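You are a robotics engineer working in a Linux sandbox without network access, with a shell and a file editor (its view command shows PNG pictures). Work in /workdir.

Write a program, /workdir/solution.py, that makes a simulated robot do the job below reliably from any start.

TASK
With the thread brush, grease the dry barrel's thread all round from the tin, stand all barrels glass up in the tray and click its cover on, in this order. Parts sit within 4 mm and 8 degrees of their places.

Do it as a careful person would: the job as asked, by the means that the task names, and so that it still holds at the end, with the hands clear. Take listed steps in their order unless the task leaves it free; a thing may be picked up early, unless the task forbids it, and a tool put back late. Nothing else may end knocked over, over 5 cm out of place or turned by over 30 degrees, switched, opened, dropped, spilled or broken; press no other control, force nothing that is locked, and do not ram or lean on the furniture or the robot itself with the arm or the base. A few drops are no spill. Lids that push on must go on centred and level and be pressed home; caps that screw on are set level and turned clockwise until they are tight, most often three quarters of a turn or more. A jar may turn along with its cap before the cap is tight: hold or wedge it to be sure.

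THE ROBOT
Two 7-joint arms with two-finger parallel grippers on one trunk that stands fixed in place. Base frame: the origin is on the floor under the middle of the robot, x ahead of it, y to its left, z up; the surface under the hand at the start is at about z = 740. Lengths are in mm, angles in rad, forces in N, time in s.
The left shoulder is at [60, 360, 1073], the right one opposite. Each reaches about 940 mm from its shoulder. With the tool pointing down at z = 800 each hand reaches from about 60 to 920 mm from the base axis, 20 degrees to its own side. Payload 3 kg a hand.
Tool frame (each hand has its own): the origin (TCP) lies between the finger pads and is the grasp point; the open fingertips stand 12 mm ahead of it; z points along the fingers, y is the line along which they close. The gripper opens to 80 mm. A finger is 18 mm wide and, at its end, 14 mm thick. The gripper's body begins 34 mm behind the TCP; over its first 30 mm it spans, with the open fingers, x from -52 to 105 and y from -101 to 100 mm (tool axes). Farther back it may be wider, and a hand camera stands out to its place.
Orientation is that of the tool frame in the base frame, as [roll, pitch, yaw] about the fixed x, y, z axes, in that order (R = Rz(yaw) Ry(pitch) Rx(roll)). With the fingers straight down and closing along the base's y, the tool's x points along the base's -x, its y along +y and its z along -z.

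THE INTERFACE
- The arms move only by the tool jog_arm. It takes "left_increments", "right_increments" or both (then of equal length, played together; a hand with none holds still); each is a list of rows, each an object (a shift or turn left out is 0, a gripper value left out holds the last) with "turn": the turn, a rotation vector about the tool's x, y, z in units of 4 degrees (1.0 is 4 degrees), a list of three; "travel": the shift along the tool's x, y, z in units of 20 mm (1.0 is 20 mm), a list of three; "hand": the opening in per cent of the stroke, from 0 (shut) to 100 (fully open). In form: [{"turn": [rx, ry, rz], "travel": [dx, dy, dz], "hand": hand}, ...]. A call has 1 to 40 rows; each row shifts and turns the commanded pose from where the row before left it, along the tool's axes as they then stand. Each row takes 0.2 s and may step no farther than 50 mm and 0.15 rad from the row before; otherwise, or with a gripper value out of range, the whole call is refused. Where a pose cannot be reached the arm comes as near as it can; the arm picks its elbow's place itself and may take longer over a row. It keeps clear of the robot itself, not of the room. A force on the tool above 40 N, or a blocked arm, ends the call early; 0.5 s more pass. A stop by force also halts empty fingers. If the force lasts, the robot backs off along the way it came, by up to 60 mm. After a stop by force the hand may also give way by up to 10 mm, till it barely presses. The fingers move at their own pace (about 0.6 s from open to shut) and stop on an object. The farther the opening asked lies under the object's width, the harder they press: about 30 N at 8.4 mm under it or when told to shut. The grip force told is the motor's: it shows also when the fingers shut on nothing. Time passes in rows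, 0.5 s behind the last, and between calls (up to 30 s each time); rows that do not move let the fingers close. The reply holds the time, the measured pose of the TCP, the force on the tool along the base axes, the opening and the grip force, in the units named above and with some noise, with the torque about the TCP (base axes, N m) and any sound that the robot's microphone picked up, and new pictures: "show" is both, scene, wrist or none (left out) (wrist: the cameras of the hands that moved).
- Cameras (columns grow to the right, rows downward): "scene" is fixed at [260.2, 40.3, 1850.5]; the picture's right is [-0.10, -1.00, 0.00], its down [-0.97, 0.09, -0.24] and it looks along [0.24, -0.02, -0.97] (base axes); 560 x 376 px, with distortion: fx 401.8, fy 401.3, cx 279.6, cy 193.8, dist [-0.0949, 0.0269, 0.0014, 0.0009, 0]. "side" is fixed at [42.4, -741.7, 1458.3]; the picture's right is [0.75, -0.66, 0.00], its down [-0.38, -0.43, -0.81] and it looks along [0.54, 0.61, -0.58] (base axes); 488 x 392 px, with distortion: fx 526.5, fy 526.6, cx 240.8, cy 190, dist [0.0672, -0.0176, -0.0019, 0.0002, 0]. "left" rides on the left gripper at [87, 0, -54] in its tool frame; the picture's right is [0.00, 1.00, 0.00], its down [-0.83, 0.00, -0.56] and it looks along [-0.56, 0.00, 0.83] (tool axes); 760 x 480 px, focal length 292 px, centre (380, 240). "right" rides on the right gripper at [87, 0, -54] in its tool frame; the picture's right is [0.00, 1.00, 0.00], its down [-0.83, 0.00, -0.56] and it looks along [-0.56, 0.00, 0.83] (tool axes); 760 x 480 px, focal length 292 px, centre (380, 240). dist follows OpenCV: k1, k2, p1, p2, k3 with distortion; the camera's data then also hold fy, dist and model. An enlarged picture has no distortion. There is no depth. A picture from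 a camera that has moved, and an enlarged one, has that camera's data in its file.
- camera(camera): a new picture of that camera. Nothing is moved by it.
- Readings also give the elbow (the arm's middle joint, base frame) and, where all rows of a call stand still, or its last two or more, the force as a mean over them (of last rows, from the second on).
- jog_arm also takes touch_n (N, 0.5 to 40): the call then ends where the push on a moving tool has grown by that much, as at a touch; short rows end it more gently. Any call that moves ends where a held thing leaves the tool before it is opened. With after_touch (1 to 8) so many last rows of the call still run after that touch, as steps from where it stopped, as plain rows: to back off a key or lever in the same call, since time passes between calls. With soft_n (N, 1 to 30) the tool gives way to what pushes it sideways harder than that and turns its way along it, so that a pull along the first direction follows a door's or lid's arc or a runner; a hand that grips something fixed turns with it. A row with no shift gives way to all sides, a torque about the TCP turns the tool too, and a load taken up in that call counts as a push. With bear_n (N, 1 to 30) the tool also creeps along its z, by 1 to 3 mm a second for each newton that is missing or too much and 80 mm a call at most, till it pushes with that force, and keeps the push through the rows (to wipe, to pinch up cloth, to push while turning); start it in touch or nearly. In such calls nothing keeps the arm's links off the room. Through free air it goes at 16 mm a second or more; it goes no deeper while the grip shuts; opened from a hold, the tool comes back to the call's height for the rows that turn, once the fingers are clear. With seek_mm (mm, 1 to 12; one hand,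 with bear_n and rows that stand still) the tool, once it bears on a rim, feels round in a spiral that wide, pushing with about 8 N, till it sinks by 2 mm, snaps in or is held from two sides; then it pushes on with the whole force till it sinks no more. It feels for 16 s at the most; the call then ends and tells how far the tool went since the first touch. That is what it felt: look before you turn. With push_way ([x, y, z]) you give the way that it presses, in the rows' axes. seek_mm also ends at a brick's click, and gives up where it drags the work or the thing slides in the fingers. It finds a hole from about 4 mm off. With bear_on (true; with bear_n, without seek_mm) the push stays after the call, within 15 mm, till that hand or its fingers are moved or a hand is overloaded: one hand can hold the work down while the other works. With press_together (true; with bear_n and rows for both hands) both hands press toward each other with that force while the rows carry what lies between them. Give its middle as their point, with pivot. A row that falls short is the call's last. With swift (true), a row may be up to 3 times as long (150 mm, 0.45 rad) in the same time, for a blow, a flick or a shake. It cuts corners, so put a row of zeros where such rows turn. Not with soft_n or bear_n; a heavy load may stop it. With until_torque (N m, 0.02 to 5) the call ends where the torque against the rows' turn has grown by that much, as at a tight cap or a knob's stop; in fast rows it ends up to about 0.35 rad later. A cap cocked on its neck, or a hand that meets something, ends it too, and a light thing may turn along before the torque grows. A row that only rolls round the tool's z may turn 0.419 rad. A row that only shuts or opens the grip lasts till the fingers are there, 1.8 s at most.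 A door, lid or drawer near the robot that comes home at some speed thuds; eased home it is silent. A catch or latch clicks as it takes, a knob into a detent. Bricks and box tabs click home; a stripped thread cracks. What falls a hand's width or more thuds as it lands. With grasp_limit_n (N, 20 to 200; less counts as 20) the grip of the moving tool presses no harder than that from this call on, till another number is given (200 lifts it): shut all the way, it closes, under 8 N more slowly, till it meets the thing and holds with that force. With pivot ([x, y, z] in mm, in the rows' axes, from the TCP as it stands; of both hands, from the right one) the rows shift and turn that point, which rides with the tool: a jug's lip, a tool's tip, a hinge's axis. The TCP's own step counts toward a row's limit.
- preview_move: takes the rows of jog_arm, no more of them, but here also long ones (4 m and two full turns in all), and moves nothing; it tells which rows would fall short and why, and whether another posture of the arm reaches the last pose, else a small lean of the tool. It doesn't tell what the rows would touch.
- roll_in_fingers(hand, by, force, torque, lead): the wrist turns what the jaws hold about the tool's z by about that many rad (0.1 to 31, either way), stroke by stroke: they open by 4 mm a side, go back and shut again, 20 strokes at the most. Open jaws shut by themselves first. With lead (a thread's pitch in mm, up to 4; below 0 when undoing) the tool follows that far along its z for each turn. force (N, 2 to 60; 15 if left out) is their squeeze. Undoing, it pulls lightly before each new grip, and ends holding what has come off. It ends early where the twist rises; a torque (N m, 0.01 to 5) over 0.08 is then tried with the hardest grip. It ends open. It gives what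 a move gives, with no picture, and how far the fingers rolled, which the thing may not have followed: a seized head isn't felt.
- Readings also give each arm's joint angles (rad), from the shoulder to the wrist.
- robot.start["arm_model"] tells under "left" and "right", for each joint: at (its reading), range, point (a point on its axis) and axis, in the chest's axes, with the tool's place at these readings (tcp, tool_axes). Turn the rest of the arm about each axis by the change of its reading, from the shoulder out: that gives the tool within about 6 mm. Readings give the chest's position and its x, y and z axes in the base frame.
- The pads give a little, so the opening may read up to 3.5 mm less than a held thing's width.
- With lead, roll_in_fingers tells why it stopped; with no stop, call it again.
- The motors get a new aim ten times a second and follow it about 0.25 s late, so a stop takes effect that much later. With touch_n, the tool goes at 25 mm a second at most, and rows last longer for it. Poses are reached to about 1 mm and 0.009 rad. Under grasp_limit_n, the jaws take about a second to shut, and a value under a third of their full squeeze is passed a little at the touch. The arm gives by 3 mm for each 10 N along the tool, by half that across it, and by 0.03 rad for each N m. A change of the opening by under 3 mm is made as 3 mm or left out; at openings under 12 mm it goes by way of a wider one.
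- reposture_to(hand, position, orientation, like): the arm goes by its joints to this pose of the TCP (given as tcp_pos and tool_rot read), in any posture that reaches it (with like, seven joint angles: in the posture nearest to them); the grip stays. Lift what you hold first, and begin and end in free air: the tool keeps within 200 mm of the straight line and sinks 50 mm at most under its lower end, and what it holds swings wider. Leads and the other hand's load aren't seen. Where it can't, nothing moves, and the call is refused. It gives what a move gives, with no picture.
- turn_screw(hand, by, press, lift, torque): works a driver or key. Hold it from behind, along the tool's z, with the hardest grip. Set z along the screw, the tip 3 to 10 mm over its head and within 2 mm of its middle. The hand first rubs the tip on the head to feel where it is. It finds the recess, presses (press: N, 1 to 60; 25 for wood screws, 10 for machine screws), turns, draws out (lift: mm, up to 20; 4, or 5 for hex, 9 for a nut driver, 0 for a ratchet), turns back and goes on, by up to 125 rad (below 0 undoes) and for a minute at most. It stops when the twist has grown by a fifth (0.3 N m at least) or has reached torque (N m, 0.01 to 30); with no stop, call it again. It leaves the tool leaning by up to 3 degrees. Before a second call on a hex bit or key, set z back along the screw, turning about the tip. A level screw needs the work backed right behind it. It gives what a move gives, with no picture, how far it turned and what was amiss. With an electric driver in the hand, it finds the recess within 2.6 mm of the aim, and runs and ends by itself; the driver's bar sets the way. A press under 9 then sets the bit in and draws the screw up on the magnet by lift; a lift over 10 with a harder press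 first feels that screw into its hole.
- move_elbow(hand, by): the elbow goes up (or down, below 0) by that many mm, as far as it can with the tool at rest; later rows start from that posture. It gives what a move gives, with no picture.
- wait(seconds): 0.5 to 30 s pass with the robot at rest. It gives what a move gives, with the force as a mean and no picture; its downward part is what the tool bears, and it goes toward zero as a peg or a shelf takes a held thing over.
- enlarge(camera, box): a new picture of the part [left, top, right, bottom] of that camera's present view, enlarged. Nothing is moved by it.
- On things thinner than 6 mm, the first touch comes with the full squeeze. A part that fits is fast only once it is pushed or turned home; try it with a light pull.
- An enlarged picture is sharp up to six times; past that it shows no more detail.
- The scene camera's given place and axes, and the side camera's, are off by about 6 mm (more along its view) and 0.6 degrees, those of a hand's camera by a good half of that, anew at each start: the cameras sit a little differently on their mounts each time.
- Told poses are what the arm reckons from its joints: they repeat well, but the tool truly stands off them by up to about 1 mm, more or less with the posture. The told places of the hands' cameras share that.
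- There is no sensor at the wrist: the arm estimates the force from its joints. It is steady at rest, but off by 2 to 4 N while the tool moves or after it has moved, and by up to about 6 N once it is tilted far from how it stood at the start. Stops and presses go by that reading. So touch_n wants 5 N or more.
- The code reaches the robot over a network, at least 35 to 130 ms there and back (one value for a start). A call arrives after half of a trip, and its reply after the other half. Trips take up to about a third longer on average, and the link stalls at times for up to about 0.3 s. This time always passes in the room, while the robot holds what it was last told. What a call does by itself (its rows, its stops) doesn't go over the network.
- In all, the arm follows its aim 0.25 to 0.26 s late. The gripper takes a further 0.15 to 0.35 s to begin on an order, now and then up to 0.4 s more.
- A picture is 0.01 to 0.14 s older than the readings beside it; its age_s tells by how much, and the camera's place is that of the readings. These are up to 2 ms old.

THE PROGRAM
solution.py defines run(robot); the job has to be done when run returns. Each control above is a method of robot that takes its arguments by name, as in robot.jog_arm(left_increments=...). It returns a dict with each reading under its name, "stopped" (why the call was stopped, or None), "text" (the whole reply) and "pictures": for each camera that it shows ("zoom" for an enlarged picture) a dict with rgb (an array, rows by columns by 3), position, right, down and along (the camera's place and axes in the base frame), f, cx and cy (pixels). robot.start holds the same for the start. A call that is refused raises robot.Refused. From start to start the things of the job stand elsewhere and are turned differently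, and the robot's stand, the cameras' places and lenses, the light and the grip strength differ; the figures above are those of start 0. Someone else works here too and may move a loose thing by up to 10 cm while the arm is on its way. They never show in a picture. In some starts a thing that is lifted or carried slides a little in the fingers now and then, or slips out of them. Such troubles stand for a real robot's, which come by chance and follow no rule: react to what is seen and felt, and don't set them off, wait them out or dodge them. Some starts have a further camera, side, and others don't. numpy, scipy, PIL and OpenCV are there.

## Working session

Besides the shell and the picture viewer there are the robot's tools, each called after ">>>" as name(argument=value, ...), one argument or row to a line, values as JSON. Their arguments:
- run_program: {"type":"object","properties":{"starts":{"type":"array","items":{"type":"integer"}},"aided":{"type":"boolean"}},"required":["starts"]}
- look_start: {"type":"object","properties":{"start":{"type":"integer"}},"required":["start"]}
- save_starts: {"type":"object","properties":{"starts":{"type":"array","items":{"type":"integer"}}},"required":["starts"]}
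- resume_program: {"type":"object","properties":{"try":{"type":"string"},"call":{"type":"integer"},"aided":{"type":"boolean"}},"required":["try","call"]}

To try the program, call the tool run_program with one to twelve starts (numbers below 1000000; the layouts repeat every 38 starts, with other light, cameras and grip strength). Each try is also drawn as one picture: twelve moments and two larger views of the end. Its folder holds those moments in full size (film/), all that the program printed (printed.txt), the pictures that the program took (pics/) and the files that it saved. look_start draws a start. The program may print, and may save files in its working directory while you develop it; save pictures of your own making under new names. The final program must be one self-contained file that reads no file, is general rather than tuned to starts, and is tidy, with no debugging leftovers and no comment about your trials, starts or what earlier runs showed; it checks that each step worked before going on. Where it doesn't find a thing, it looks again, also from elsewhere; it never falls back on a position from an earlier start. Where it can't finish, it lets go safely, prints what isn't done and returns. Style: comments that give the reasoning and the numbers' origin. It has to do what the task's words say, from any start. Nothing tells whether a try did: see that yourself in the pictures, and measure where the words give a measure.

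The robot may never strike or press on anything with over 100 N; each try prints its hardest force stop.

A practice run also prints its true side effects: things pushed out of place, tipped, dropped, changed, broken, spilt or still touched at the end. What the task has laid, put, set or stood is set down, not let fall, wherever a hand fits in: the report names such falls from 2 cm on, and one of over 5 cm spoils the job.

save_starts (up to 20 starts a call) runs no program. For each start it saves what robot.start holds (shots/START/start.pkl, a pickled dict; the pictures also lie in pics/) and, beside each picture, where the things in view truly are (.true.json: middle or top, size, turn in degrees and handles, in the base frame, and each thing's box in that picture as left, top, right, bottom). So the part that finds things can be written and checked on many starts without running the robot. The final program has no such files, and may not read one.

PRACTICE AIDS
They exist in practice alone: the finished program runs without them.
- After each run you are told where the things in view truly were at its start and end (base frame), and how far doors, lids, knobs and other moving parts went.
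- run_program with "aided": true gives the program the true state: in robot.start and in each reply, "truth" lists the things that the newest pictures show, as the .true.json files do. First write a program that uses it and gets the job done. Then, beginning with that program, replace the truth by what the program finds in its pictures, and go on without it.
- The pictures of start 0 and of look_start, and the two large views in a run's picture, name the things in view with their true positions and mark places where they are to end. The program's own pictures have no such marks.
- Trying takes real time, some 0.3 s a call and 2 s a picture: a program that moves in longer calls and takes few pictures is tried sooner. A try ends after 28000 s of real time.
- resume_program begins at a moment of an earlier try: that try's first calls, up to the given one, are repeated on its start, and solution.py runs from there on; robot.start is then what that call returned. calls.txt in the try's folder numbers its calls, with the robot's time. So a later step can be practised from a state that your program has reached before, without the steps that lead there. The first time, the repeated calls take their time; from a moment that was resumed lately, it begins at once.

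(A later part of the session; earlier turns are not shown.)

```bash
cd /workdir && cat src/10_head.py src/20_arm.py src/30_shapes.py
```

```text
from collections import namedtuple
from functools import lru_cache

import cv2
import numpy as np
from scipy.ndimage import map_coordinates
from scipy.optimize import least_squares, minimize
from scipy.spatial.transform import Rotation


class Trouble(Exception):
    """A step did not work; whoever catches this looks again and retries."""


def unit(v):
    v = np.asarray(v, float)
    return v / (np.linalg.norm(v, axis=-1, keepdims=True) + 1e-12)


def heading(angle):
    return np.array([np.cos(angle), np.sin(angle), 0.0])


def wrap(angle, period=2 * np.pi):
    return (angle + period / 2) % period - period / 2


def apart(a, b):
    """Distance in the plane of the bench."""
    return np.linalg.norm(np.asarray(a)[..., :2] - np.asarray(b)[..., :2], axis=-1)


UP = np.array([0.0, 0.0, 1.0])

# --------------------------------------------------------------------------
# The arms
# --------------------------------------------------------------------------
# A pose is (x, y, z, yaw, lean, side). With all angles 0 the fingers point down and the camera
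# is on the robot's side. Yaw gives the heading, the way that the camera looks; lean tips the
# fingers toward the heading. Yaw is never wrapped, since the wrist cannot turn for ever.
FINGERS_DOWN = np.diag([-1.0, 1.0, -1.0])
CAMERA_AT = np.array([87.0, 0.0, -54.0])
CAMERA_AXES = np.array([[0, 1, 0], [-0.8272, 0, -0.5619], [-0.5619, 0, 0.8272]]).T


def pose(place, yaw=0.0, lean=0.0):
    """One pose, or one for each of many yaws."""
    return np.stack(np.broadcast_arrays(*place[:3], yaw, lean, 0.0), -1).astype(float)


def axes(q):
    """The tool's axes (as columns) of one pose or of many."""
    return Rotation.from_euler('ZYX', q[..., 3:] * [1, -1, 1]).as_matrix() @ FINGERS_DOWN


def to_room(q, points):
    return points @ np.swapaxes(axes(q), -1, -2) + q[..., None, :3]


def to_tool(q, points):
    return (points - q[:3]) @ axes(q)


def moved(q, shift):
    return q + np.concatenate([shift, np.zeros_like(shift)], -1)


def at_height(q, z):
    return moved(q, (z - q[..., 2:3]) * UP)


def pose_for(place, in_tool, yaw, lean):
    """The pose that brings a point riding with the tool to the given place."""
    q = pose(place, yaw, lean)
    return moved(q, -axes(q) @ in_tool)


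def path_through(poses, step, turn):
    """Poses after the first along straight legs, no farther apart than step mm and turn rad."""
    path = []
    for a, b in zip(poses, poses[1:]):
        n = int(np.ceil(max(np.linalg.norm((b - a)[:3]) / step, np.abs((b - a)[3:]).sum() / turn, 1e-6)))
        path += [a + (b - a) * (i + 1) / n for i in range(n)]
    return path


class Arm:
    def __init__(self, robot, name):
        self.robot, self.name, self.sign = robot, name, 1 if name == 'left' else -1
        self.shoulder = np.array([60.0, 360.0 * self.sign, 1073.0])
        self.park_pose = pose((380, 480 * self.sign, 1020))
        self.mount_error = np.zeros(6)
        self.load = None
        self.reply = robot.start
        self.q = np.zeros(6)
        self.q = self.measured()

    def reading(self, what):
        return np.array(self.reply[f'{self.name}_{what}'], float)

    def measured(self, among=None):
        """The measured pose, its yaw counted like that of the nearest pose among those given."""
        turn = Rotation.from_euler('xyz', self.reading('tool_rot')).as_matrix() @ FINGERS_DOWN
        q = np.r_[self.reading('tcp_pos'), Rotation.from_matrix(turn).as_euler('ZYX') * [1, -1, 1]]
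        near = min(among or [self.q], key=lambda p: np.linalg.norm(p[:3] - q[:3]) + 50 * abs(wrap(p[3] - q[3])))
        q[3] = near[3] + wrap(q[3] - near[3])
        return q

    def width(self):
        return float(self.reading('gripper_width'))

    def clicked(self):
        return any('heard' in line and ('snap' in line or 'click' in line) for line in self.reply['text'].splitlines())

    def bearing(self, place):
        d = np.asarray(place)[..., :2] - self.shoulder[:2]
        return np.arctan2(d[..., 1], d[..., 0])

    def yaws(self, place):
        """Headings that the wrist can take over this place; its range is lopsided."""
        return self.bearing(place) - self.sign * np.arange(-1.8, 3.45, 0.13)

    def ease(self, qs):
        """How far inside the arm's range each pose lies: below 0 is out of it, 1 is comfortable.

        Link lengths are those of robot.start['arm_model']. The elbow is taken as straight above the
        line from shoulder to wrist; the arm picks its own, so preview_move has the last word."""
        qs = np.atleast_2d(qs)
        tool = axes(qs)
        z = tool[..., 2]
        flange = qs[:, :3] - 207 * z
        forearm = unit(flange - self.shoulder)
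        for _ in range(4):
            out = unit(forearm - z * np.sum(forearm * z, 1, keepdims=True))
            line = flange - 88 * out - self.shoulder
            span = np.linalg.norm(line, axis=1)
            cosine = (span ** 2 + 392.8 ** 2 - 326.6 ** 2) / (2 * span * 392.8)
            dip = (np.arccos(np.clip(cosine, -1, 1)) + 0.212)[:, None]
            line = unit(line)
            forearm = line * np.cos(dip) - unit(UP - line * line[:, 2:]) * np.sin(dip)
        bend = np.arctan2(np.sum(forearm * out, 1), np.sum(forearm * z, 1))
        roll = np.arctan2(np.sum(out * tool[..., 1], 1), -np.sum(out * tool[..., 0], 1))
        nominal = self.bearing(qs) - qs[:, 3]
        roll = self.sign * (nominal + wrap(roll - nominal))
        return np.min([(711 - span) / 25, (bend - 0.25) / 0.25, (3.5 - roll) / 0.4, (roll + 1.93) / 0.4,
                       (span - 250) / 50, np.ones(len(qs))], axis=0)

    def rows(self, path):
        rows = []
        for a, b in zip([self.q] + path, path):
            turn = Rotation.from_matrix(axes(a).T @ axes(b)).as_rotvec()
            rows.append({'travel': (to_tool(a, b[:3]) / 20).tolist(), 'turn': (np.degrees(turn) / 4).tolist()})
        return rows

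    def can_follow(self, *poses):
        rows = self.rows(path_through([self.q, *poses], 250, 0.7))
        try:
            return 'every row is in reach' in self.robot.preview_move(**{self.name + '_increments': rows})['text']
        except self.robot.Refused:
            return False

    def go(self, *poses, opening=None, step=40, turn=0.14, rest=1, **options):
        """Move through the poses (opening in mm); returns whether the tool got there.

        Rows count from the commanded pose, which is not told: self.q is its estimate. The measured
        pose strays from it by 0.5 mm and 0.005 rad, so it only partly corrects the estimate."""
        path = path_through([self.q, *poses], step, turn)
        path += [path[-1] if path else self.q] * rest
        while path:
            part, path = path[:40], path[40:]
            rows = self.rows(part)
            if opening is not None:
                rows[0]['hand'] = opening / 0.8
            self.reply = self.robot.jog_arm(**{self.name + '_increments': rows}, **options)
            if self.reply['stopped'] or 'out of reach' in self.reply['text']:
                self.q = self.measured([self.q] + part)
                return False
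            self.q = part[-1] + (self.measured(part[-1:]) - part[-1]) * np.repeat([0.7, 0.4], 3)
        return True

    def move(self, *poses, **options):
        if not self.go(*poses, **options):
            raise Trouble(f"the {self.name} arm did not get there ({self.reply['stopped'] or 'out of reach'})")

    def seek(self, force, radius):
        """Press straight down and feel round in a spiral till the load sinks into its place."""
        self.go(rest=5, bear_n=force, seek_mm=radius, push_way=(-UP @ axes(self.q)).tolist())
        self.q = self.measured()

    def look(self):
        return View(self.robot.camera(camera=self.name)['pictures'][self.name], self)

    def look_closely(self, place, size):
        """An enlarged picture of so many mm round a place."""
        d = (to_tool(self.q, place) - CAMERA_AT) @ CAMERA_AXES
        middle, half = [380, 240] + 292 * d[:2] / d[2], 292 * size / 2 / d[2]
        box = np.r_[middle - half, middle + half].clip(0, [760, 480] * 2)
        return View(self.robot.enlarge(camera=self.name, box=box.round().astype(int).tolist())['pictures']['zoom'], self)

# --------------------------------------------------------------------------
# Shapes (mm), as measured in close pictures of the parts and of the hand
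# --------------------------------------------------------------------------
BENCH = 740.0
MAT = BENCH + 12


def ring(radius, z, n=24):
    a = np.arange(n) * 2 * np.pi / n
    return np.stack([radius * np.cos(a), radius * np.sin(a), np.full(n, float(z))], 1)


def rounded(length, width, radius, z):
    """Outline of a rectangle with round corners."""
    a = (np.linspace(0, np.pi / 2, 5) + np.arange(4)[:, None] * np.pi / 2).ravel()
    x = np.repeat([1, -1, -1, 1], 5) * (length / 2 - radius) + radius * np.cos(a)
    y = np.repeat([1, 1, -1, -1], 5) * (width / 2 - radius) + radius * np.sin(a)
    return np.stack([x, y, np.full(20, float(z))], 1)


def lattice(xs, ys, zs):
    return np.stack(np.meshgrid(xs, ys, zs, indexing='ij'), -1).reshape(-1, 3).astype(float)


def placed(points, place, yaw=0.0):
    """Points given in a thing's own frame, for one place and yaw or for many."""
    c, s = np.cos(yaw)[..., None], np.sin(yaw)[..., None]
    x, y, z = points.T
    return np.stack([c * x - s * y, s * x + c * y, z + 0 * c], -1) + np.asarray(place)[..., None, :3]


# A barrel: foot 0-5, thread 5-20, plain collar 20-36, glass on top; given about its middle.
BARREL_RADIUS, BARREL_HEIGHT = 12.0, 36.0
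BARREL = np.vstack([ring(10, -18), ring(12, -13), ring(12, 18)])
TRAY = np.vstack([rounded(187.6, 98.4, 9.5, 0), rounded(187.6, 98.4, 9.5, 2), rounded(185.6, 95.7, 8.5, 21)])
TRAY_HEIGHT, POCKET_FLOOR = 22.0, 4.0
POCKETS = lattice([-67.5, -22.5, 22.5, 67.5], [-22.5, 22.5], [POCKET_FLOOR])
COVER = np.vstack([rounded(195.5, 105.2, 8.5, 0), rounded(191.3, 101.5, 8.5, 9.3), rounded(173.5, 83.3, 8, 29.4)])
COVER_HOME = 15.5  # of its rim over the tray's underside once it has clicked on
TIN = ring(30, 20, 32)
GREASE_LEVEL = 15.0
BRUSH = lattice([-105, 105], [-4.5, 4.5], [-4.5, 4.5])
BRUSH_HALF, RED_MIDDLE, REST_HEIGHT = 105.0, 15.5, 22.0


def hand_pieces(opening):
    """The hand as convex pieces in the tool frame; the fingers come first."""
    pieces = []
    for side in (-1, 1):
        inner = side * opening / 2
        pieces.append(lattice([-9, 9], [inner, inner + side * 14], [-6, 12]))
        pieces.append(np.vstack([lattice([-9, 9], [inner, inner + side * 15], [-6]),
                                 lattice([-11, 11], [inner, inner + side * 26], [-20, -36])]))
    return pieces + [lattice([-21, 21], [-101, 101], [-34, -100]), lattice([-52, -21], [-18, 18], [-46, -82]),
                     np.array([[x, y, z] for x, z in ((92, -49), (105, -68), (85, -83), (71, -63), (21, -70))
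                               for y in (-14.0, 14.0)]),
                     np.vstack([ring(46, -105, 8), ring(60, -260, 8)])]


@lru_cache(None)
def hand_points(opening):
    """Points all over the hand, closest together on its small pieces."""
    share = np.linspace(0, 1, 25)[:, None, None, None]
    points = []
    for piece in hand_pieces(opening):
        between = (piece * share + piece[:, None] * (1 - share)).reshape(-1, 3)
        spacing = np.ptp(piece, axis=0).min() / 2.5
        points += [piece, between[np.unique(np.round(between / spacing), axis=0, return_index=True)[1]]]
    return np.vstack(points)


def tip_depth(lean):
    """How far the lowest corner of the fingertips lies under the TCP."""
    return 12 * np.cos(lean) + 9 * abs(np.sin(lean))
```

```bash
cd /workdir && cat src/40_view.py src/50_find.py | cut -c1-200 | head -330
```

```text
# --------------------------------------------------------------------------
# Pictures
# --------------------------------------------------------------------------
def ramp(x, zero, one):
    return np.clip((x - zero) / (one - zero), 0, 1)


class View:
    """One picture of a hand camera, turned into maps of how much each pixel is of one kind."""

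    def __init__(self, picture, arm):
        self.arm, self.f = arm, picture['f']
        self.centre = np.array([picture['cx'], picture['cy']]) - 0.5
        self.told_place = np.array(picture['position'], float)
        self.told_axes = np.array([picture['right'], picture['down'], picture['along']], float).T
        self.shape = picture['rgb'].shape[:2]
        self.hidden = np.zeros(self.shape, np.uint8)
        self.q = arm.measured()
        for piece in hand_pieces(arm.width())[:4]:
            self.paint(self.hidden, to_room(self.q, piece), self.f / 30)
        if arm.load and arm.load.thing.kind != 'film':
            self.paint(self.hidden, to_room(self.q, arm.load.points), self.f / 30)

        # The mat is pink and the bench teal: both have red and green far apart and blue level with
        # green, while the parts are close to grey. They also give this picture's cast and exposure.
        r, g, b = cv2.GaussianBlur(picture['rgb'].astype(np.float32), (0, 0), 0.7).transpose(2, 0, 1) + 1
        level = (b > 0.85 * g) & (b < 1.2 * g)
        pink = level & (r > 1.35 * g) & (r < 2.3 * g) & (r > 110)
        teal = level & (g > 1.4 * r) & (g > 40)

        def usual(values, otherwise):
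            return float(np.median(values)) if len(values) > 2000 else otherwise
        gain = max(135 / usual(g[pink], 1.26 * usual(g[teal], 107)), 0.9)
        r, g, b = gain * r, gain * g, gain * b * 1.03 / usual((b / g)[pink | teal], 1.03)
        hue = r / g / usual((r / g)[teal], 0.56)
        top = np.maximum(r, np.maximum(g, b))
        mat = np.minimum(ramp((r - g) / usual((r - g)[pink], 105), 0.25, 0.8), ramp(r / usual(r[pink], 240), 0.35, 0.8))
        bench = ramp((g - r) / usual((g - r)[teal], 46), 0.2, 0.8)
        thing = 1 - np.maximum(mat, bench)
        self.maps = {
            'mat': mat * ramp(b / g, 0.75, 0.9),
            'thing': thing,
            'dim': thing * ramp(top, 185, 125),
            'dark': thing * ramp(top, 135, 75),
            'glass': thing * ramp(top, 45, 80) * np.maximum(ramp(b / g, 1.02, 1.13), ramp(b, 190, 240)),
            'yellow': ramp(b / g, 0.99, 0.86) * ramp(g, 30, 55),
            'cream': b / g,
            'pale': ramp(np.minimum(r, g), 140, 185) * ramp(r / g, 1.35, 1.15),
            'film': ramp(hue, 1.12, 1.43) * ramp(hue, 2.35, 2.05) * ramp(g, 65, 95),
            'red': ramp(r / g, 2.1, 2.8) * ramp(r, 110, 160) * ramp(b / g, 1.5, 1.25),
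        }

    def pixels(self, points):
        error = self.arm.mount_error
        d = ((points - self.told_place) @ self.told_axes - error[:3]) @ cv2.Rodrigues(np.radians(error[3:]))[0]
        return self.centre + self.f * d[..., :2] / np.maximum(d[..., 2:], 1.0)

    def paint(self, mask, points, grow=0.0):
        """Mark the outline of a convex thing, grown by so many pixels."""
        u = self.pixels(points)[:, None] + ring(grow, 0, 8)[:, :2]
        cv2.fillConvexPoly(mask, cv2.convexHull(np.round(u.reshape(-1, 2).clip(-9e3, 9e3)).astype(np.int32)), 1)

    def read(self, kind, u, ignore=None):
        """A map's values at pixels; NaN off the picture and behind the hand."""
        image = np.where(self.hidden if ignore is None else self.hidden | ignore, np.nan, self.maps[kind])
        return map_coordinates(image, [u[..., 1], u[..., 0]], order=1, cval=np.nan)

    def sample(self, kind, points, ignore=None):
        return self.read(kind, self.pixels(points), ignore)


def mean(values, axis=0, otherwise=np.nan):
    """Mean of what was seen."""
    values = np.asarray(values)
    seen = np.sum(~np.isnan(values), axis)
    return np.where(seen > 0, np.nansum(values, axis) / np.maximum(seen, 1), otherwise)


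# The part of the bench that the hands can work on, in cells of 2 mm.
CELL = 2.0
GRID = lattice(np.arange(280, 1060, CELL), np.arange(-760, 560, CELL), [0]).reshape(390, 660, 3)


def from_above(views, kind, z):
    """For each view, a map of the bench that is true for what lies at height z."""
    return np.array([view.sample(kind, GRID + z * UP) for view in views])


# --------------------------------------------------------------------------
# Finding things: a rough search in the maps from above, then a fit of the outline
# --------------------------------------------------------------------------
class Outline:
    """Edges found in a picture along the expected outline of a convex thing."""

    def __init__(self, view, points, kind, reach_mm):
        u = view.pixels(points)
        self.view = view
        self.scale = view.f / np.linalg.norm(points.mean(0) - view.told_place)
        corners = cv2.convexHull(u.astype(np.float32), returnPoints=False)[:, 0]
        loop = np.r_[corners, corners[0]]
        run = np.r_[0, np.cumsum(np.linalg.norm(np.diff(u[loop], axis=0), axis=1))]
        at = np.linspace(0, run[-1], int(np.clip(run[-1] / 3, 16, 90)), endpoint=False)
        leg = np.searchsorted(run, at, side='right') - 1
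        first, second = loop[leg], loop[leg + 1]
        share = ((at - run[leg]) / np.diff(run)[leg])[:, None]
        middle = view.pixels(points[first] * (1 - share) + points[second] * share)
        normal = unit((u[second] - u[first])[:, ::-1] * [1, -1])
        normal *= np.sign(np.sum((middle - u.mean(0)) * normal, 1, keepdims=True))

        # The edge is where the map falls most steeply going outward, over a span that outlasts blur.
        span = max(1.5, view.f / 400)
        steps = np.arange(-1, 1.001, 0.05) * max(reach_mm * self.scale, 2.0)
        along = middle[:, None] + steps[:, None] * normal[:, None]
        fall = view.read(kind, along - span * normal[:, None]) - view.read(kind, along + span * normal[:, None])
        seen = ~np.isnan(fall).any(1)
        fall = np.nan_to_num(fall)
        best = fall.argmax(1)
        peak = fall.max(1)
        near = np.abs(steps - steps[best][:, None]) <= span + steps[1] - steps[0]
        weight = np.maximum(fall - 0.7 * peak[:, None], 0) * near + 1e-9
        offset = np.sum(weight * steps, 1) / weight.sum(1)
        good = seen & (peak > 0.25) & (best > 0) & (best < len(steps) - 1)
        self.count, self.seen = len(at), seen.sum()
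        self.first, self.second, self.share, self.normal = first[good], second[good], share[good], normal[good]
        self.found = (middle + offset[:, None] * normal)[good]

    def misses(self, points):
        """How many pixels the found edges lie outside this outline."""
        u = self.view.pixels(points[self.first] * (1 - self.share) + points[self.second] * self.share)
        return np.sum((self.found - u) * self.normal, 1)


def fit(outlines_of, start, slack, kind='thing', reaches=(6, 3, 1.5)):
    """Adjust numbers so that outlines lie on the edges; outlines_of(numbers) lists (view, points).

    slack is how far each number may plausibly be from its start. One more unknown takes up what
    blur and sharpening add to every outline. Also returns the share of the outline confirmed."""
    start, slack = np.r_[start, 0.0], np.r_[slack, 0.3]
    x = start.copy()
    for reach in reaches:
        found = [Outline(view, points, kind, reach) for view, points in outlines_of(x[:-1])]

        def misses(x):
            return np.concatenate([o.misses(points) - x[-1] for o, (_, points) in zip(found, outlines_of(x[:-1]))])
        tolerance = np.concatenate([np.full(len(o.found), max(0.4, o.scale * reach / 8)) for o in found])

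        def cost(x):
            r = misses(x) / tolerance
            return np.r_[np.sign(r) * np.sqrt(np.log1p(r * r)), (x - start) / slack]
        x = least_squares(cost, x, x_scale=slack, max_nfev=12).x
    close = np.concatenate([np.full(len(o.found), max(1.0, 0.7 * o.scale)) for o in found])
    whole = max(sum(o.seen for o in found), 0.5 * sum(o.count for o in found))
    return x[:-1], np.sum(np.abs(misses(x)) < close) / whole


class Thing:
    """A thing that lies flat: place is the middle of its underside."""

    def __init__(self, shape, place, yaw=0.0, kind='thing'):
        self.shape, self.place, self.yaw, self.kind = shape, np.array(place, float), yaw, kind

    def at(self, points):
        return placed(np.atleast_2d(points), self.place, self.yaw)

    def own(self, points):
        """Points of the room in the thing's own frame."""
        d = np.asarray(points) - self.place
        c, s = np.cos(self.yaw), np.sin(self.yaw)
        return np.stack([c * d[..., 0] + s * d[..., 1], c * d[..., 1] - s * d[..., 0], d[..., 2]], -1)

    def distance(self, points, half=None, height=None):
        """Distance of points from the box round the thing, below 0 inside it."""
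        half = self.shape[:, :2].max(0) if half is None else half
        d = self.own(points)
        d = np.concatenate([np.abs(d[..., :2]) - half, d[..., 2:] - (height or self.shape[:, 2].max())], -1)
        return np.linalg.norm(np.maximum(d, 0), axis=-1) + np.minimum(d.max(-1), 0)

    def points(self):
        return self.at(self.shape)

    def varied(self, x):
        return Thing(self.shape, self.place + [x[0], x[1], 0], self.yaw + x[2], self.kind)

    def refine(self, views):
        """Fit place and yaw; they are kept only if half the outline is confirmed."""
        x, confirmed = fit(lambda x: [(view, self.varied(x).points()) for view in views], [0, 0, 0], [8, 8, 0.1],
                           self.kind, (10, 5, 3, 1.5))
        if confirmed > 0.5:
            self.place, self.yaw = self.place + [x[0], x[1], 0], self.yaw + x[2]
        return confirmed > 0.5

    def is_in_place(self, views, trust=0.0):
        """A rough check for views that show only a part, or an edge in shadow.

        The place moves toward what they show by the share given as trust."""
        seen = self.varied([0, 0, 0])
        if seen.refine(views) and apart(seen.points(), self.points()).max() > 8:
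            return False
        self.place, self.yaw = self.place + trust * (seen.place - self.place), self.yaw + trust * (seen.yaw - self.yaw)
        x, y, z = self.shape.max(0) - [12, 12, 0]
        top = self.at(lattice(np.linspace(-x, x, 12), np.linspace(-y, y, 6), [z]))
        share = mean(ramp(np.concatenate([view.sample(self.kind, top) for view in views]), 0.4, 0.6), 0, 1.0)
        print('   inplace', self.kind, share.round(2), apart(seen.points(), self.points()).max().round(1))
        return share > 0.9


def frame_of(axis):
    """Axes whose third is the given one."""
    x = unit(np.cross([0.31, 0.57, 0.76], axis))
    return np.stack([x, np.cross(axis, x), axis], -1)


class Barrel:
    """place is the middle; axis points from the foot to the glass."""
    kind = 'thing'

    def __init__(self, place, axis):
        self.place, self.axis = np.array(place, float), np.array(axis, float)
        self.dry = self.staged = False

    @property
    def upright(self):
        return self.axis[2] > 0.9

    def points(self):
        return BARREL @ frame_of(self.axis).T + self.place

    def distance(self, points):
        d = points - self.place
        along = d @ self.axis
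        d = np.stack([np.linalg.norm(d - along[..., None] * self.axis, axis=-1) - BARREL_RADIUS,
                      np.abs(along) - BARREL_HEIGHT / 2], -1)
        return np.linalg.norm(np.maximum(d, 0), axis=-1) + np.minimum(d.max(-1), 0)

    def varied(self, x):
        return Barrel(self.place + [x[0], x[1], 0], placed(self.axis[None], np.zeros(3), x[2])[0])

    def refine(self, views):
        """Fit the place if enough of the outline stands out; returns whether a barrel is there."""
        x, confirmed = fit(lambda x: [(view, self.varied(x).points()) for view in views], [0, 0, 0], [5, 5, 0.2], 'dim')
        new = self.varied(x)
        before, after = (barrel_likeness(views, barrel.place, barrel.axis) for barrel in (self, new))
        if confirmed > 0.55 or confirmed > 0.1 and after > max(0.45, before - 0.1):
            self.place, self.axis = new.place, new.axis
            return True
        return before > 0.45


def side_points(view, place, axis, heights, angles=(-0.7, 0, 0.7)):
    """Points on the side of barrels that faces the camera, and how squarely it is seen."""
    sight = unit(view.told_place - place)
    facing = sight - axis * np.sum(sight * axis, -1, keepdims=True)
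    front = unit(facing)
    across = np.cross(axis, front)
    points = [place + h * axis + BARREL_RADIUS * (front * np.cos(a) + across * np.sin(a))
              for h in heights for a in angles]
    return np.array(points), np.linalg.norm(facing, axis=-1), front, across


def greasiness(views, place, axis):
    """How yellow the thread is: a greased one is tan, a dry one black."""
    total = weight = 1e-9
    for view in views:
        points, square, _, _ = side_points(view, place, axis, (-9, -6, -3))
        value = mean(view.sample('yellow', points))
        if not np.isnan(value):
            w = ramp(square, 0.35, 0.6) / np.sum((view.told_place - place) ** 2)
            total, weight = total + 1e5 * w * value, weight + 1e5 * w
    return total / weight


def thinnest_coat(views, foot):
    """How yellow the barest patch of the thread is in side views, as a share of a full coat.

    A full coat has about 17 % less blue than green. The barrel may have slid in the fingers,
    so the thread is taken to be at the height where the yellow is."""
    def patches(lift):
        heights, angles = lift + np.arange(0, 5, 0.25), np.linspace(-0.15, 0.15, 7)
        return [1 - mean(view.sample('cream', side_points(view, foot, UP, row + heights, angle + angles)[0]), 0, 1.0)
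                for view in views for row in (6.5, 13.5) for angle in (-0.48, -0.16, 0.16, 0.48)]
    yellow = max((patches(lift) for lift in range(-9, 5)), key=np.mean)
    return min(yellow) / max(np.median(yellow), 0.13)


def barrel_likeness(views, place, axis, explained=None):
    """0 to 1 for barrels in these poses: filled outline, dark collar, glass, free ground all round."""
    scores, weights = [], []
    for i, view in enumerate(views):
        def seen(kind, points, otherwise=np.nan):
            return mean(view.sample(kind, np.array(points), explained and explained[i]), 0, otherwise)
        collar, square, front, across = side_points(view, place, axis, (7, 13))
        thread = side_points(view, place, axis, (-10, -3))[0]
        sight = unit(view.told_place - place)
        end_on = np.sum(sight * axis, -1)
        face = [place + 18 * axis + 5.5 * d for d in (front, -front, across, -across)]
        lengthwise = np.cross(across, sight)
        lengthwise = lengthwise * (18 * square + BARREL_RADIUS * np.abs(end_on) + 5)[..., None]
        around = [place + h * axis + s * 17 * across for h in (-11, 0, 11) for s in (-1, 1)]
        around += [place + s * lengthwise + t * 4 * across for s in (-1, 1) for t in (-1, 1)]
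        inside = view.sample('thing', np.array([*collar, *thread, *face]), explained and explained[i])
        dark = 1 - ramp(square, 0.2, 0.5) * (1 - seen('dark', collar, 0.5))
        glass = ramp(seen('glass', face, 0.3), 0.1, 0.6)
        # A dark background is forgiven as far as glass or a greased thread tell a barrel from it.
        telling = np.maximum(glass * ramp(end_on, 0.2, 0.5), seen('yellow', thread, 0) * ramp(square, 0.3, 0.6))
        free = 1 - 0.7 * seen('dark', around, 0.5) - 0.3 * seen('thing', around, 0.5) + 0.3 * telling
        glass = 1 - ramp(end_on, 0.2, 0.5) * (1 - glass)
        scores.append(mean(inside) ** 2 * (0.2 + 0.8 * dark) * (0.2 + 0.8 * glass) * ramp(free, 0.3, 0.9))
        nearness = 300 / np.linalg.norm(view.told_place - place, axis=-1)
        weights.append(np.mean(~np.isnan(inside), 0) ** 2 * nearness ** 2)
    return np.nansum(np.multiply(scores, weights), 0) / (np.sum(weights, 0) + 0.02)


def cells(mask):
    return GRID[mask]


def smoothed(image, size_mm):
    return cv2.blur(np.nan_to_num(image).astype(np.float32), (int(size_mm / CELL) | 1,) * 2)


def find_mat(views):
    """The mat as a Thing, or None."""
    mask = (mean(from_above(views, 'mat', MAT), 0, 0.0) > 0.6).astype(np.uint8)
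    count, labels, stats, _ = cv2.connectedComponentsWithStats(mask)
    if count < 2 or stats[1:, 4].max() * CELL ** 2 < 40000:
        return None
    points = cells(labels == 1 + stats[1:, 4].argmax())[:, :2].astype(np.float32)
    middle, size, angle = cv2.minAreaRect(points)
    return Thing(rounded(size[0] + CELL, size[1] + CELL, 0.1, 12), (*middle, BENCH), np.radians(angle))
```

```bash
cd /workdir && cat src/40_view.py src/50_find.py | tail -n +331; cat src/60_scene.py
```

```text
def footprints(views, mat):
    """Where the ground is covered in every view: things stand there, rather than just hide it."""
    ground = GRID + (ground_under(mat, GRID) + 1)[..., None] * UP
    return np.nan_to_num(np.fmin.reduce([view.sample('thing', ground) for view in views]), nan=0.4)


def search(shape, kind, mat, inside, outside, yaws=np.arange(0, np.pi, 0.07)):
    """Places for a flat thing, the likeliest first: one map high within its outline, the other round it."""
    inside, outside = (image[::2, ::2].astype(np.float32) for image in (inside, outside))
    half = int(np.linalg.norm(shape[:, :2], axis=1).max() / (2 * CELL)) + 6
    scores = []
    for yaw in yaws:
        kernel = np.zeros((2 * half + 1,) * 2, np.uint8)
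        corners = placed(shape, np.zeros(3), yaw)[:, 1::-1] / (2 * CELL) + half
        cv2.fillConvexPoly(kernel, cv2.convexHull(np.round(corners).astype(np.int32)), 1)
        border = cv2.dilate(kernel, np.ones((9, 9))) - cv2.dilate(kernel, np.ones((3, 3)))
        scores.append(cv2.filter2D(inside, -1, kernel / kernel.sum(), borderType=cv2.BORDER_CONSTANT)
                      * cv2.filter2D(outside, -1, border / border.sum(), borderType=cv2.BORDER_CONSTANT))
    scores, spots = np.array(scores), GRID[::2, ::2]
    for _ in range(6):
        k, i, j = np.unravel_index(scores.argmax(), scores.shape)
        if scores[k, i, j] > 0.3:
            yield Thing(shape, spots[i, j] + UP * ground_under(mat, spots[i, j]), yaws[k], kind)
        scores[:, apart(spots, spots[i, j]) < 50] = 0


def tray_places(views, mat):
    dark, thing = (mean(from_above(views, kind, MAT + TRAY_HEIGHT), 0, 0.4) for kind in ('dark', 'thing'))
    return search(TRAY, 'thing', mat, dark, 1 - thing)


def tin_places(views, mat):
    pale = mean(from_above(views, 'pale', MAT + GREASE_LEVEL), 0, 0.4)
    return search(TIN, 'pale', mat, pale, 1 - pale, [0.0])


def cover_places(views, mat):
    covered = ramp(footprints(views, mat), 0.1, 0.4)
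    return search(COVER, 'film', mat, covered * (1 - mean(from_above(views, 'dark', MAT), 0, 0.4)), 1 - covered)


def first_confirmed(candidates, views):
    return next((thing for thing in candidates if thing.refine(views)), None)


def ground_under(mat, place):
    flat = np.asarray(place) * [1, 1, 0]
    return np.where(mat.distance(flat) < 4, MAT, BENCH)


def find_barrels(views, mat, taken, count):
    """Up to so many barrels, standing or lying, outside the cells marked as taken; the best first."""
    ground = ground_under(mat, GRID)
    filled = mean([view.sample('thing', GRID + (ground + 14)[..., None] * UP) for view in views])
    open_cells = (smoothed(filled, 10) > 0.7) & ~taken
    spots, floor = cells(open_cells), ground[open_cells]
    coarse = np.all(spots[:, :2] % (2 * CELL) == 0, axis=1)
    places = [spots + (floor + 18)[:, None] * UP]
    axis = [np.tile(UP, (len(spots), 1))]
    for angle in np.arange(16) * np.pi / 8:
        places.append((spots + (floor + BARREL_RADIUS)[:, None] * UP)[coarse])
        axis.append(np.tile(heading(angle), (coarse.sum(), 1)))
    places, axis = np.vstack(places), np.vstack(axis)

    # What one barrel explains in the pictures is no evidence for another.
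    explained = [np.zeros(view.shape, np.uint8) for view in views]
    barrels = []
    while len(places) and len(barrels) < count:
        score = barrel_likeness(views, places, axis, explained) * (0.88 + 0.12 * axis[:, 2])
        best = score.argmax()
        if score[best] < 0.55:
            break
        barrel = Barrel(places[best], axis[best])
        if not barrel.upright:
            barrel = max(barrel, Barrel(barrel.place, -barrel.axis), key=lambda b: greasiness(views, b.place, b.axis))
        barrel.refine(views)
        barrels.append(barrel)
        for view, mask in zip(views, explained):
            view.paint(mask, barrel.points(), 1.5)
        keep = (score > 0.4) & (apart(places, barrel.place) > 22)
        places, axis = places[keep], axis[keep]
    return barrels


def glass_in_pockets(views, tray):
    """For each pocket, how much of a glass shows where a seated barrel's top would be."""
    face = np.vstack([ring(3, BARREL_HEIGHT, 6), ring(7, BARREL_HEIGHT, 12)])
    seen = np.array([mean(view.sample('glass', tray.at(POCKETS)[:, None] + face), 1) for view in views])
    return np.ma.median(np.ma.masked_invalid(seen), 0).filled(0)


def calibrate(arm, views, things):
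    """Find how this hand's camera sits on its mount from how things shift between its views."""
    def outlines_of(x):
        arm.mount_error = x[:6]
        shapes = [thing.varied(change).points() for thing, change in zip(things, x[6:].reshape(-1, 3))]
        return [(view, points) for view in views if view.arm is arm for points in shapes]
    slack = np.r_[3, 3, 5, 0.4, 0.4, 0.4, np.tile([4, 4, 0.05], len(things))]
    x, confirmed = fit(outlines_of, np.r_[arm.mount_error, np.zeros(3 * len(things))], slack, reaches=(9, 6, 3, 1.5))
    arm.mount_error = x[:6]
    return confirmed




class Backdrop:
    """The leaflet and whatever else stands behind the mat. The leaflet leans back by 27 degrees."""

    def __init__(self, views, mat, others):
        behind = (GRID[..., 0] > mat.place[0]) & (mat.distance(GRID) > 0)
        for thing in others:
            behind &= thing.distance(GRID) > 15
        solid = ((footprints(views, mat) > 0.5) & behind).astype(np.uint8)
        # Whatever is no wider than a barrel does not belong to it.
        solid = np.maximum.accumulate(cv2.morphologyEx(solid, cv2.MORPH_OPEN, np.ones((7, 23))), 0)
        self.gaps = cv2.distanceTransform(1 - solid, cv2.DIST_L2, 5).clip(0, 500) * CELL - 3

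    def distance(self, points):
        foot = points[..., :2] - np.maximum(points[..., 2:] - BENCH, 0) * [np.tan(0.44), 0]
        index = np.moveaxis((foot - GRID[0, 0, :2]) / CELL, -1, 0)
        return map_coordinates(self.gaps, index, order=1, mode='nearest') * np.cos(0.44)


def find_brush(views, heights=(MAT + REST_HEIGHT, MAT + 4, BENCH + 4)):
    """The brush, its x toward the tuft, or None. It is found by the red 57 mm of its handle."""
    found = []
    for z in heights:
        red = mean(from_above(views, 'red', z), 0, 0.0)
        count, labels, stats, _ = cv2.connectedComponentsWithStats((red > 0.25).astype(np.uint8))
        for k in np.flatnonzero(stats[1:, 4] > 30) + 1:
            spots, weights = cells(labels == k), red[labels == k]
            spread, ways = np.linalg.eigh(np.cov(spots[:, :2].T, aweights=weights))
            width, length = np.sqrt(12 * spread)
            if 40 < length < 70 and width < 15:
                middle = np.average(spots, 0, weights) + z * UP
                found.append((weights.mean(), tuple(middle), np.arctan2(ways[1, 1], ways[0, 1])))
    if not found:
        return None
    _, middle, yaw = max(found)
    butt = lattice(np.arange(-115, -97, 3), [0], [0])
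    yaw = max(yaw, yaw + np.pi, key=lambda a: mean([mean(v.sample('thing', placed(butt, middle, a))) for v in views]))
    return Thing(BRUSH, middle - RED_MIDDLE * heading(yaw), wrap(yaw))


def find_brush_line(views, grip, tip):
    """Where a held brush truly runs, as its points at the grip and at the tip; None if it is not seen.

    A pattern of the red handle and the yellow tuft, each with a clear border, is slid over the pictures."""
    way = unit(tip - grip)
    side = unit(np.cross(way, UP))
    frame = np.array([way, side, np.cross(side, way)])
    parts = []
    for kind, first, last in (('red', -112, -61), ('yellow', -19, 0)):
        back, across, _ = lattice(np.arange(first - 5, last + 7, 2.0), np.arange(-7.5, 8), [0]).T
        inside = (back > first) & (back < last) & (np.abs(across) < 4)
        keep = (back > first) | (kind == 'yellow')
        parts.append((kind, back[keep, None], across[keep, None], inside[keep]))

    def line(x):
        return grip + x[..., 3:] * frame[2], tip + x[..., :3] @ frame

    def match(x):
        start, end = (point[..., None, :] for point in line(x))
        total = 0
        for view in views:
            flat = unit(np.cross(end - start, end - view.told_place))
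            for kind, back, across, inside in parts:
                seen = view.sample(kind, end + back * unit(end - start) + across * flat)
                total += mean(seen[..., inside], -1, 0.0) - mean(seen[..., ~inside], -1, 0.0)
        return total / (2 * len(views))
    tries = np.c_[lattice(np.arange(-15, 16, 5), np.arange(-6, 7, 3), np.arange(-60, 61, 2.5)), np.zeros(7 * 5 * 49)]
    x = tries[match(tries).argmax()]
    best = minimize(lambda x: 1e-3 * x[3] ** 2 - match(x), x, method='Nelder-Mead',
                    options={'initial_simplex': np.vstack([x, x + 2 * np.eye(4)]), 'xatol': 0.1, 'fatol': 0.01})
    print('   tuft', best.x.round(1), round(-best.fun, 2))
    return np.array(line(best.x)) if -best.fun > 0.35 else None


# --------------------------------------------------------------------------
# What is where, and which hand takes it how
# --------------------------------------------------------------------------
# Things are carried low: at HOVER a held barrel's foot is 15 mm over the tallest thing, a seated barrel.
HOVER = MAT + 90
TIPS_OVER_FOOT = 23.0  # keeps the fingers 3 mm above the thread and 5 mm above the tray
TAKING, LEAVING = 37, 32  # openings round a barrel; neighbours stand 45 mm apart
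PAD = np.array([0.0, 0.0, 4.0])  # the middle of the finger pads
NO_WAY = 100.0

Load = namedtuple('Load', 'thing points back_to width')
Plan = namedtuple('Plan', 'cost arm take put result')


class Scene:
    def __init__(self, views, arms, brush_home, earlier):
        self.mat = find_mat(views)
        self.tray = self.mat and next(tray_places(views, self.mat), None)
        if self.tray is None:
            raise Trouble('the tray is not to be seen')
        for arm in arms:
            calibrate(arm, views, [self.tray])
        self.tray.refine(views)
        self.mat = find_mat(views)
        self.filled = glass_in_pockets(views, self.tray) > 0.4
        self.hide_seated(views)
        taken = (self.tray.distance(GRID) < 8) | (self.mat.distance(GRID) > 150)
        taken |= Backdrop(views, self.mat, [self.tray]).distance(GRID) < 4
        taken |= GRID[..., 0] < self.mat.points()[:, 0].min() - 35  # the bench's front edge
        self.barrels = find_barrels(views, self.mat, taken, np.sum(~self.filled))
        for arm in arms:
            calibrate(arm, views, [self.tray] + [barrel for barrel in self.barrels if barrel.upright])
        if not self.tray.refine(views):
            raise Trouble('the tray is not to be seen')
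        for barrel in self.barrels:
            barrel.refine(views)
        self.tin = first_confirmed(tin_places(views, self.mat), views)
        covers = list(cover_places(views, self.mat))
        self.cover = first_confirmed(covers, views) or next(iter(covers), None)
        self.brush = find_brush(views)
        # What is hidden just now stays an obstacle where it was last seen; it is looked at again before use.
        for name in ('tin', 'cover', 'brush'):
            setattr(self, name, getattr(self, name) or earlier and getattr(earlier, name))
            if getattr(self, name) is None:
                raise Trouble(f'the {name} is not to be seen')
        self.brush_home = brush_home or self.brush
        self.rest = Thing(lattice([-75, 65], [-16, 16], [8]), self.brush_home.place, self.brush_home.yaw)
        self.backdrop = Backdrop(views, self.mat, [self.tray, self.cover])
        bare = np.nan_to_num(np.fmax.reduce(from_above(views, 'mat', MAT))) > 0.7
        self.bare = cv2.distanceTransform(bare.astype(np.uint8), cv2.DIST_L2, 5) * CELL

    def seated(self, pocket):
        return Barrel(self.tray.at(POCKETS[pocket])[0] + UP * BARREL_HEIGHT / 2, UP)

    def hide_seated(self, views):
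        """Seated barrels stick out over the tray's outline and would draw its fit after them."""
        for view in views:
            for pocket in np.flatnonzero(self.filled):
                view.paint(view.hidden, self.seated(pocket).points(), 2.5)
        return views

    def things(self):
        seated = [self.seated(pocket) for pocket in np.flatnonzero(self.filled)]
        return [self.tray, self.tin, self.cover, self.brush, self.rest, *self.barrels, *seated]

    def gaps(self, points, leave_out=()):
        """For each obstacle, its distance from each set of points. Heights are known best, so count double."""
        gaps = [self.backdrop.distance(points).min(-1)]
        heights = points[..., 2].min(0)
        low = points[:, heights < max(HOVER - 25, heights.min() + 1)]
        gaps.append(2 * np.minimum(self.mat.distance(low), low[..., 2] - BENCH).min(-1))
        return np.array(gaps + [thing.distance(low).min(-1) for thing in self.things()
                                if thing not in leave_out and apart(points[:, 0], thing.place).min() < 260])

    def cost(self, arm, qs, opening, leave_out=()):
        """Near 0 for poses with room all round and well within reach; about 1 for 3 mm of room."""
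        ease = np.minimum(arm.ease(qs), arm.ease(at_height(qs, HOVER)))
        cost = np.full(len(qs), NO_WAY)
        fair = ease > -0.6
        if fair.any():
            gaps = self.gaps(to_room(qs[fair], hand_points(opening)), leave_out)
            cost[fair] = np.exp(-3 * ease[fair]) + 4 * np.exp(-gaps.clip(0) / 2.5).sum(0) + NO_WAY * (gaps.min(0) < 1.5)
        return cost + 0.5 * np.abs(qs[:, 4]) + 0.04 * np.abs(qs[:, 3] - arm.bearing(qs) + 0.5 * arm.sign)

    def route(self, arm, start, goal, load=None):
        """The way between two raised poses: straight if that is easy, else drawn in to turn."""
        def drawn_in(q, radius):
            out = q[:2] - arm.shoulder[:2]
            return pose((*(arm.shoulder[:2] + out * min(1, radius / np.linalg.norm(out))), q[2]), q[3])

        def merit(way):
            qs = np.array(path_through([start, *way], 40, 0.2))
            points = hand_points(TAKING) if load is None else np.vstack([hand_points(TAKING), load.points])
            return min(arm.ease(qs).min(), self.backdrop.distance(to_room(qs, points)).min() / 25, 0.5)
        ways = [[goal]] + [[drawn_in(start, r), drawn_in(goal, r), goal] for r in (740, 660, 580, 500)]
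        merits = [merit(way) - 0.02 * i for i, way in enumerate(ways)]
        return ways[int(np.argmax(merits))]

    def viewpoints(self, arm, thing):
        """Three poses that show all of a tray-sized thing, from sides as different as reach allows."""
        qs = np.vstack([pose_for(thing.place, [-back, 0, 190], arm.yaws(thing.place), 0) for back in (50, 100, 150)])
        cost = self.cost(arm, qs, 80) + apart(qs, thing.place) / 100
        off = qs[:, 3] - arm.bearing(thing.place)
        return [qs[np.argmin(cost + 3 * np.abs(off - side))] for side in (-1.5, 0, 1.5)]

    def spots(self, leave_out, count=8):
        """Bare places on the mat to set a barrel down, roomy ones that both hands reach first."""
        places = GRID[::5, ::5][self.bare[::5, ::5] > 24] + MAT * UP
        room = np.min([thing.distance(places) for thing in self.things() if thing is not leave_out], 0)
        merit = np.minimum(room, 70) - apart(places, (580, 0)) / 6 - 1000 * (room < 30)
        spots = []
        while len(spots) < count and len(merit) and merit.max() > -500:
            spots.append(places[merit.argmax()])
            merit[apart(places, spots[-1]) < 45] = -1000
        return spots

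    def work_place(self):
        """Where the left hand holds the barrel for brushing: out of the right hand's way to brush and tin,
        and over bare mat, where a barrel that slips does no harm."""
        nearest = np.array([540, max(60, self.brush_home.place[1] + 230, self.tin.place[1] + 250), MAT + 108])
        off = GRID - nearest
        merit = np.minimum(self.bare, 40) - apart(GRID, nearest) / 10
        merit[(np.abs(off[..., 0]) > 100) | (off[..., 1] < 0) | (off[..., 1] > 150)] = -NO_WAY
        return GRID.reshape(-1, 3)[merit.argmax()] + nearest[2] * UP

    def grips(self, arm, barrel, leans):
        """For each lean, the best poses to take the barrel, by its collar if there is room, as (cost, pose)."""
        for lean in leans:
            if barrel.upright:
                sets = [(arm.yaws(barrel.place), barrel.place, 0)]
                z = barrel.place[2] - BARREL_HEIGHT / 2 + TIPS_OVER_FOOT + tip_depth(lean)
            else:
                along = np.arctan2(barrel.axis[1], barrel.axis[0])
                sets = [(along + np.pi * np.arange(k - 2, 3, 2), barrel.place + off * barrel.axis, (10 - off) / 10)
                        for k in (0, 1) for off in (10, 4, -2)]
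                z = barrel.place[2] - BARREL_RADIUS + 2.5 + tip_depth(lean)
            for yaws, place, extra in sets:
                qs = at_height(pose_for(place, PAD, yaws, lean), z)
                cost = self.cost(arm, qs, TAKING, [barrel])
                if cost.min() < NO_WAY:
                    yield cost.min() + extra, qs[cost.argmin()]

    def deliveries(self, arm, barrel, take, results, cost=0.0):
        """Plans to leave a barrel, so taken, as one of the results, given as (barrel, extra cost)."""
        middle, axis = to_tool(take, barrel.place), barrel.axis @ axes(take)
        for result, extra in results:
            if result.upright:
                yaws, lean = arm.yaws(result.place), np.arctan2(-axis[0], -axis[2])
            else:
                turn = np.arctan2(np.cross(barrel.axis, result.axis)[2], barrel.axis @ result.axis)
                yaws, lean = take[3] + turn + 2 * np.pi * np.arange(-1, 2), take[4]
            if abs(lean) < 1.15:
                qs = pose_for(result.place, middle, yaws, lean)
                there = self.cost(arm, qs, LEAVING, [barrel])
                if there.min() < NO_WAY:
                    yield Plan(cost + there.min() + extra, arm, take, qs[there.argmin()], result)

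    def carries(self, arms, barrel, results, step):
        """Such plans for both hands, leaning in steps of so many degrees."""
        return [plan for arm in arms for cost, take in self.grips(arm, barrel, np.radians(np.arange(-50, 50, step)))
                for plan in self.deliveries(arm, barrel, take, results, cost)]

    def stands(self, barrel):
        return [(Barrel(spot + UP * BARREL_HEIGHT / 2, UP), 3 + 0.1 * i) for i, spot in enumerate(self.spots(barrel))]

    def pockets(self, arms):
        """The empty pockets as results: far ones first, and last those that overhang the mat."""
        empty = [self.seated(pocket) for pocket in np.flatnonzero(~self.filled)]
        if self.tray.place[2] == MAT:
            empty = [b for b in empty if self.mat.distance(b.place * [1, 1, 0]) < 0] or empty
        far = np.array([min(apart(b.place, arm.shoulder) for arm in arms) for b in empty])
        return list(zip(empty, (far.max() - far) / 100))

    def stagings(self, arms, barrel):
        """Plans that make the barrel handier: stand it near the middle, or else lay it so that this can be done."""
        plans = self.carries(arms, barrel, self.stands(barrel), 5)
        if not barrel.upright and min([NO_WAY] + [plan.cost for plan in plans]) > 9:
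            lying = [Barrel(spot + UP * BARREL_RADIUS, heading(angle))
                     for spot in self.spots(barrel) for angle in np.arange(8) * np.pi / 4]
            lying = sorted([(laid, 5 + self.standing_cost(arms, laid)) for laid in lying], key=lambda entry: entry[1])
            plans += self.carries(arms, barrel, lying[:6], 5)
        return plans

    def standing_cost(self, arms, barrel):
        """To stand a barrel up the hand turns by 90 degrees, so it must take it leaning toward the foot."""
        return min([NO_WAY] + [cost for arm in arms for cost, take in self.grips(arm, barrel, (0.52, -0.87))
                               if axes(take)[:, 2] @ barrel.axis < 0])

    def seatings(self, arms, barrel):
        return self.carries(arms, barrel, self.pockets(arms), 10) if barrel.upright else []

    def cover_plans(self, arm):
        """Plans to take the cover across its ridge, as near the middle as reach allows, and set it on the tray."""
        for lean in np.radians(np.arange(-40, 40, 5)):
            for off in (0, -10, 10, -20, 20):
                yaws = self.cover.yaw + np.pi * np.arange(-2, 3)
                takes = pose_for(self.cover.at([off, 0, 0])[0], PAD, yaws, lean)
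                takes = at_height(takes, self.cover.place[2] + COVER[:, 2].max() + 2 + tip_depth(lean))
                for cost, take in zip(self.cost(arm, takes, TAKING, [self.cover]), takes):
                    if cost < NO_WAY:
                        yaws = self.tray.yaw + np.pi * np.arange(-2, 3)
                        puts = pose_for(self.tray.place + COVER_HOME * UP, to_tool(take, self.cover.place), yaws, lean)
                        there = self.cost(arm, puts, TAKING, self.things())
                        if there.min() < NO_WAY:
                            yield Plan(cost + there.min() + abs(off) / 10 + abs(lean), arm, take, puts[there.argmin()], None)
```

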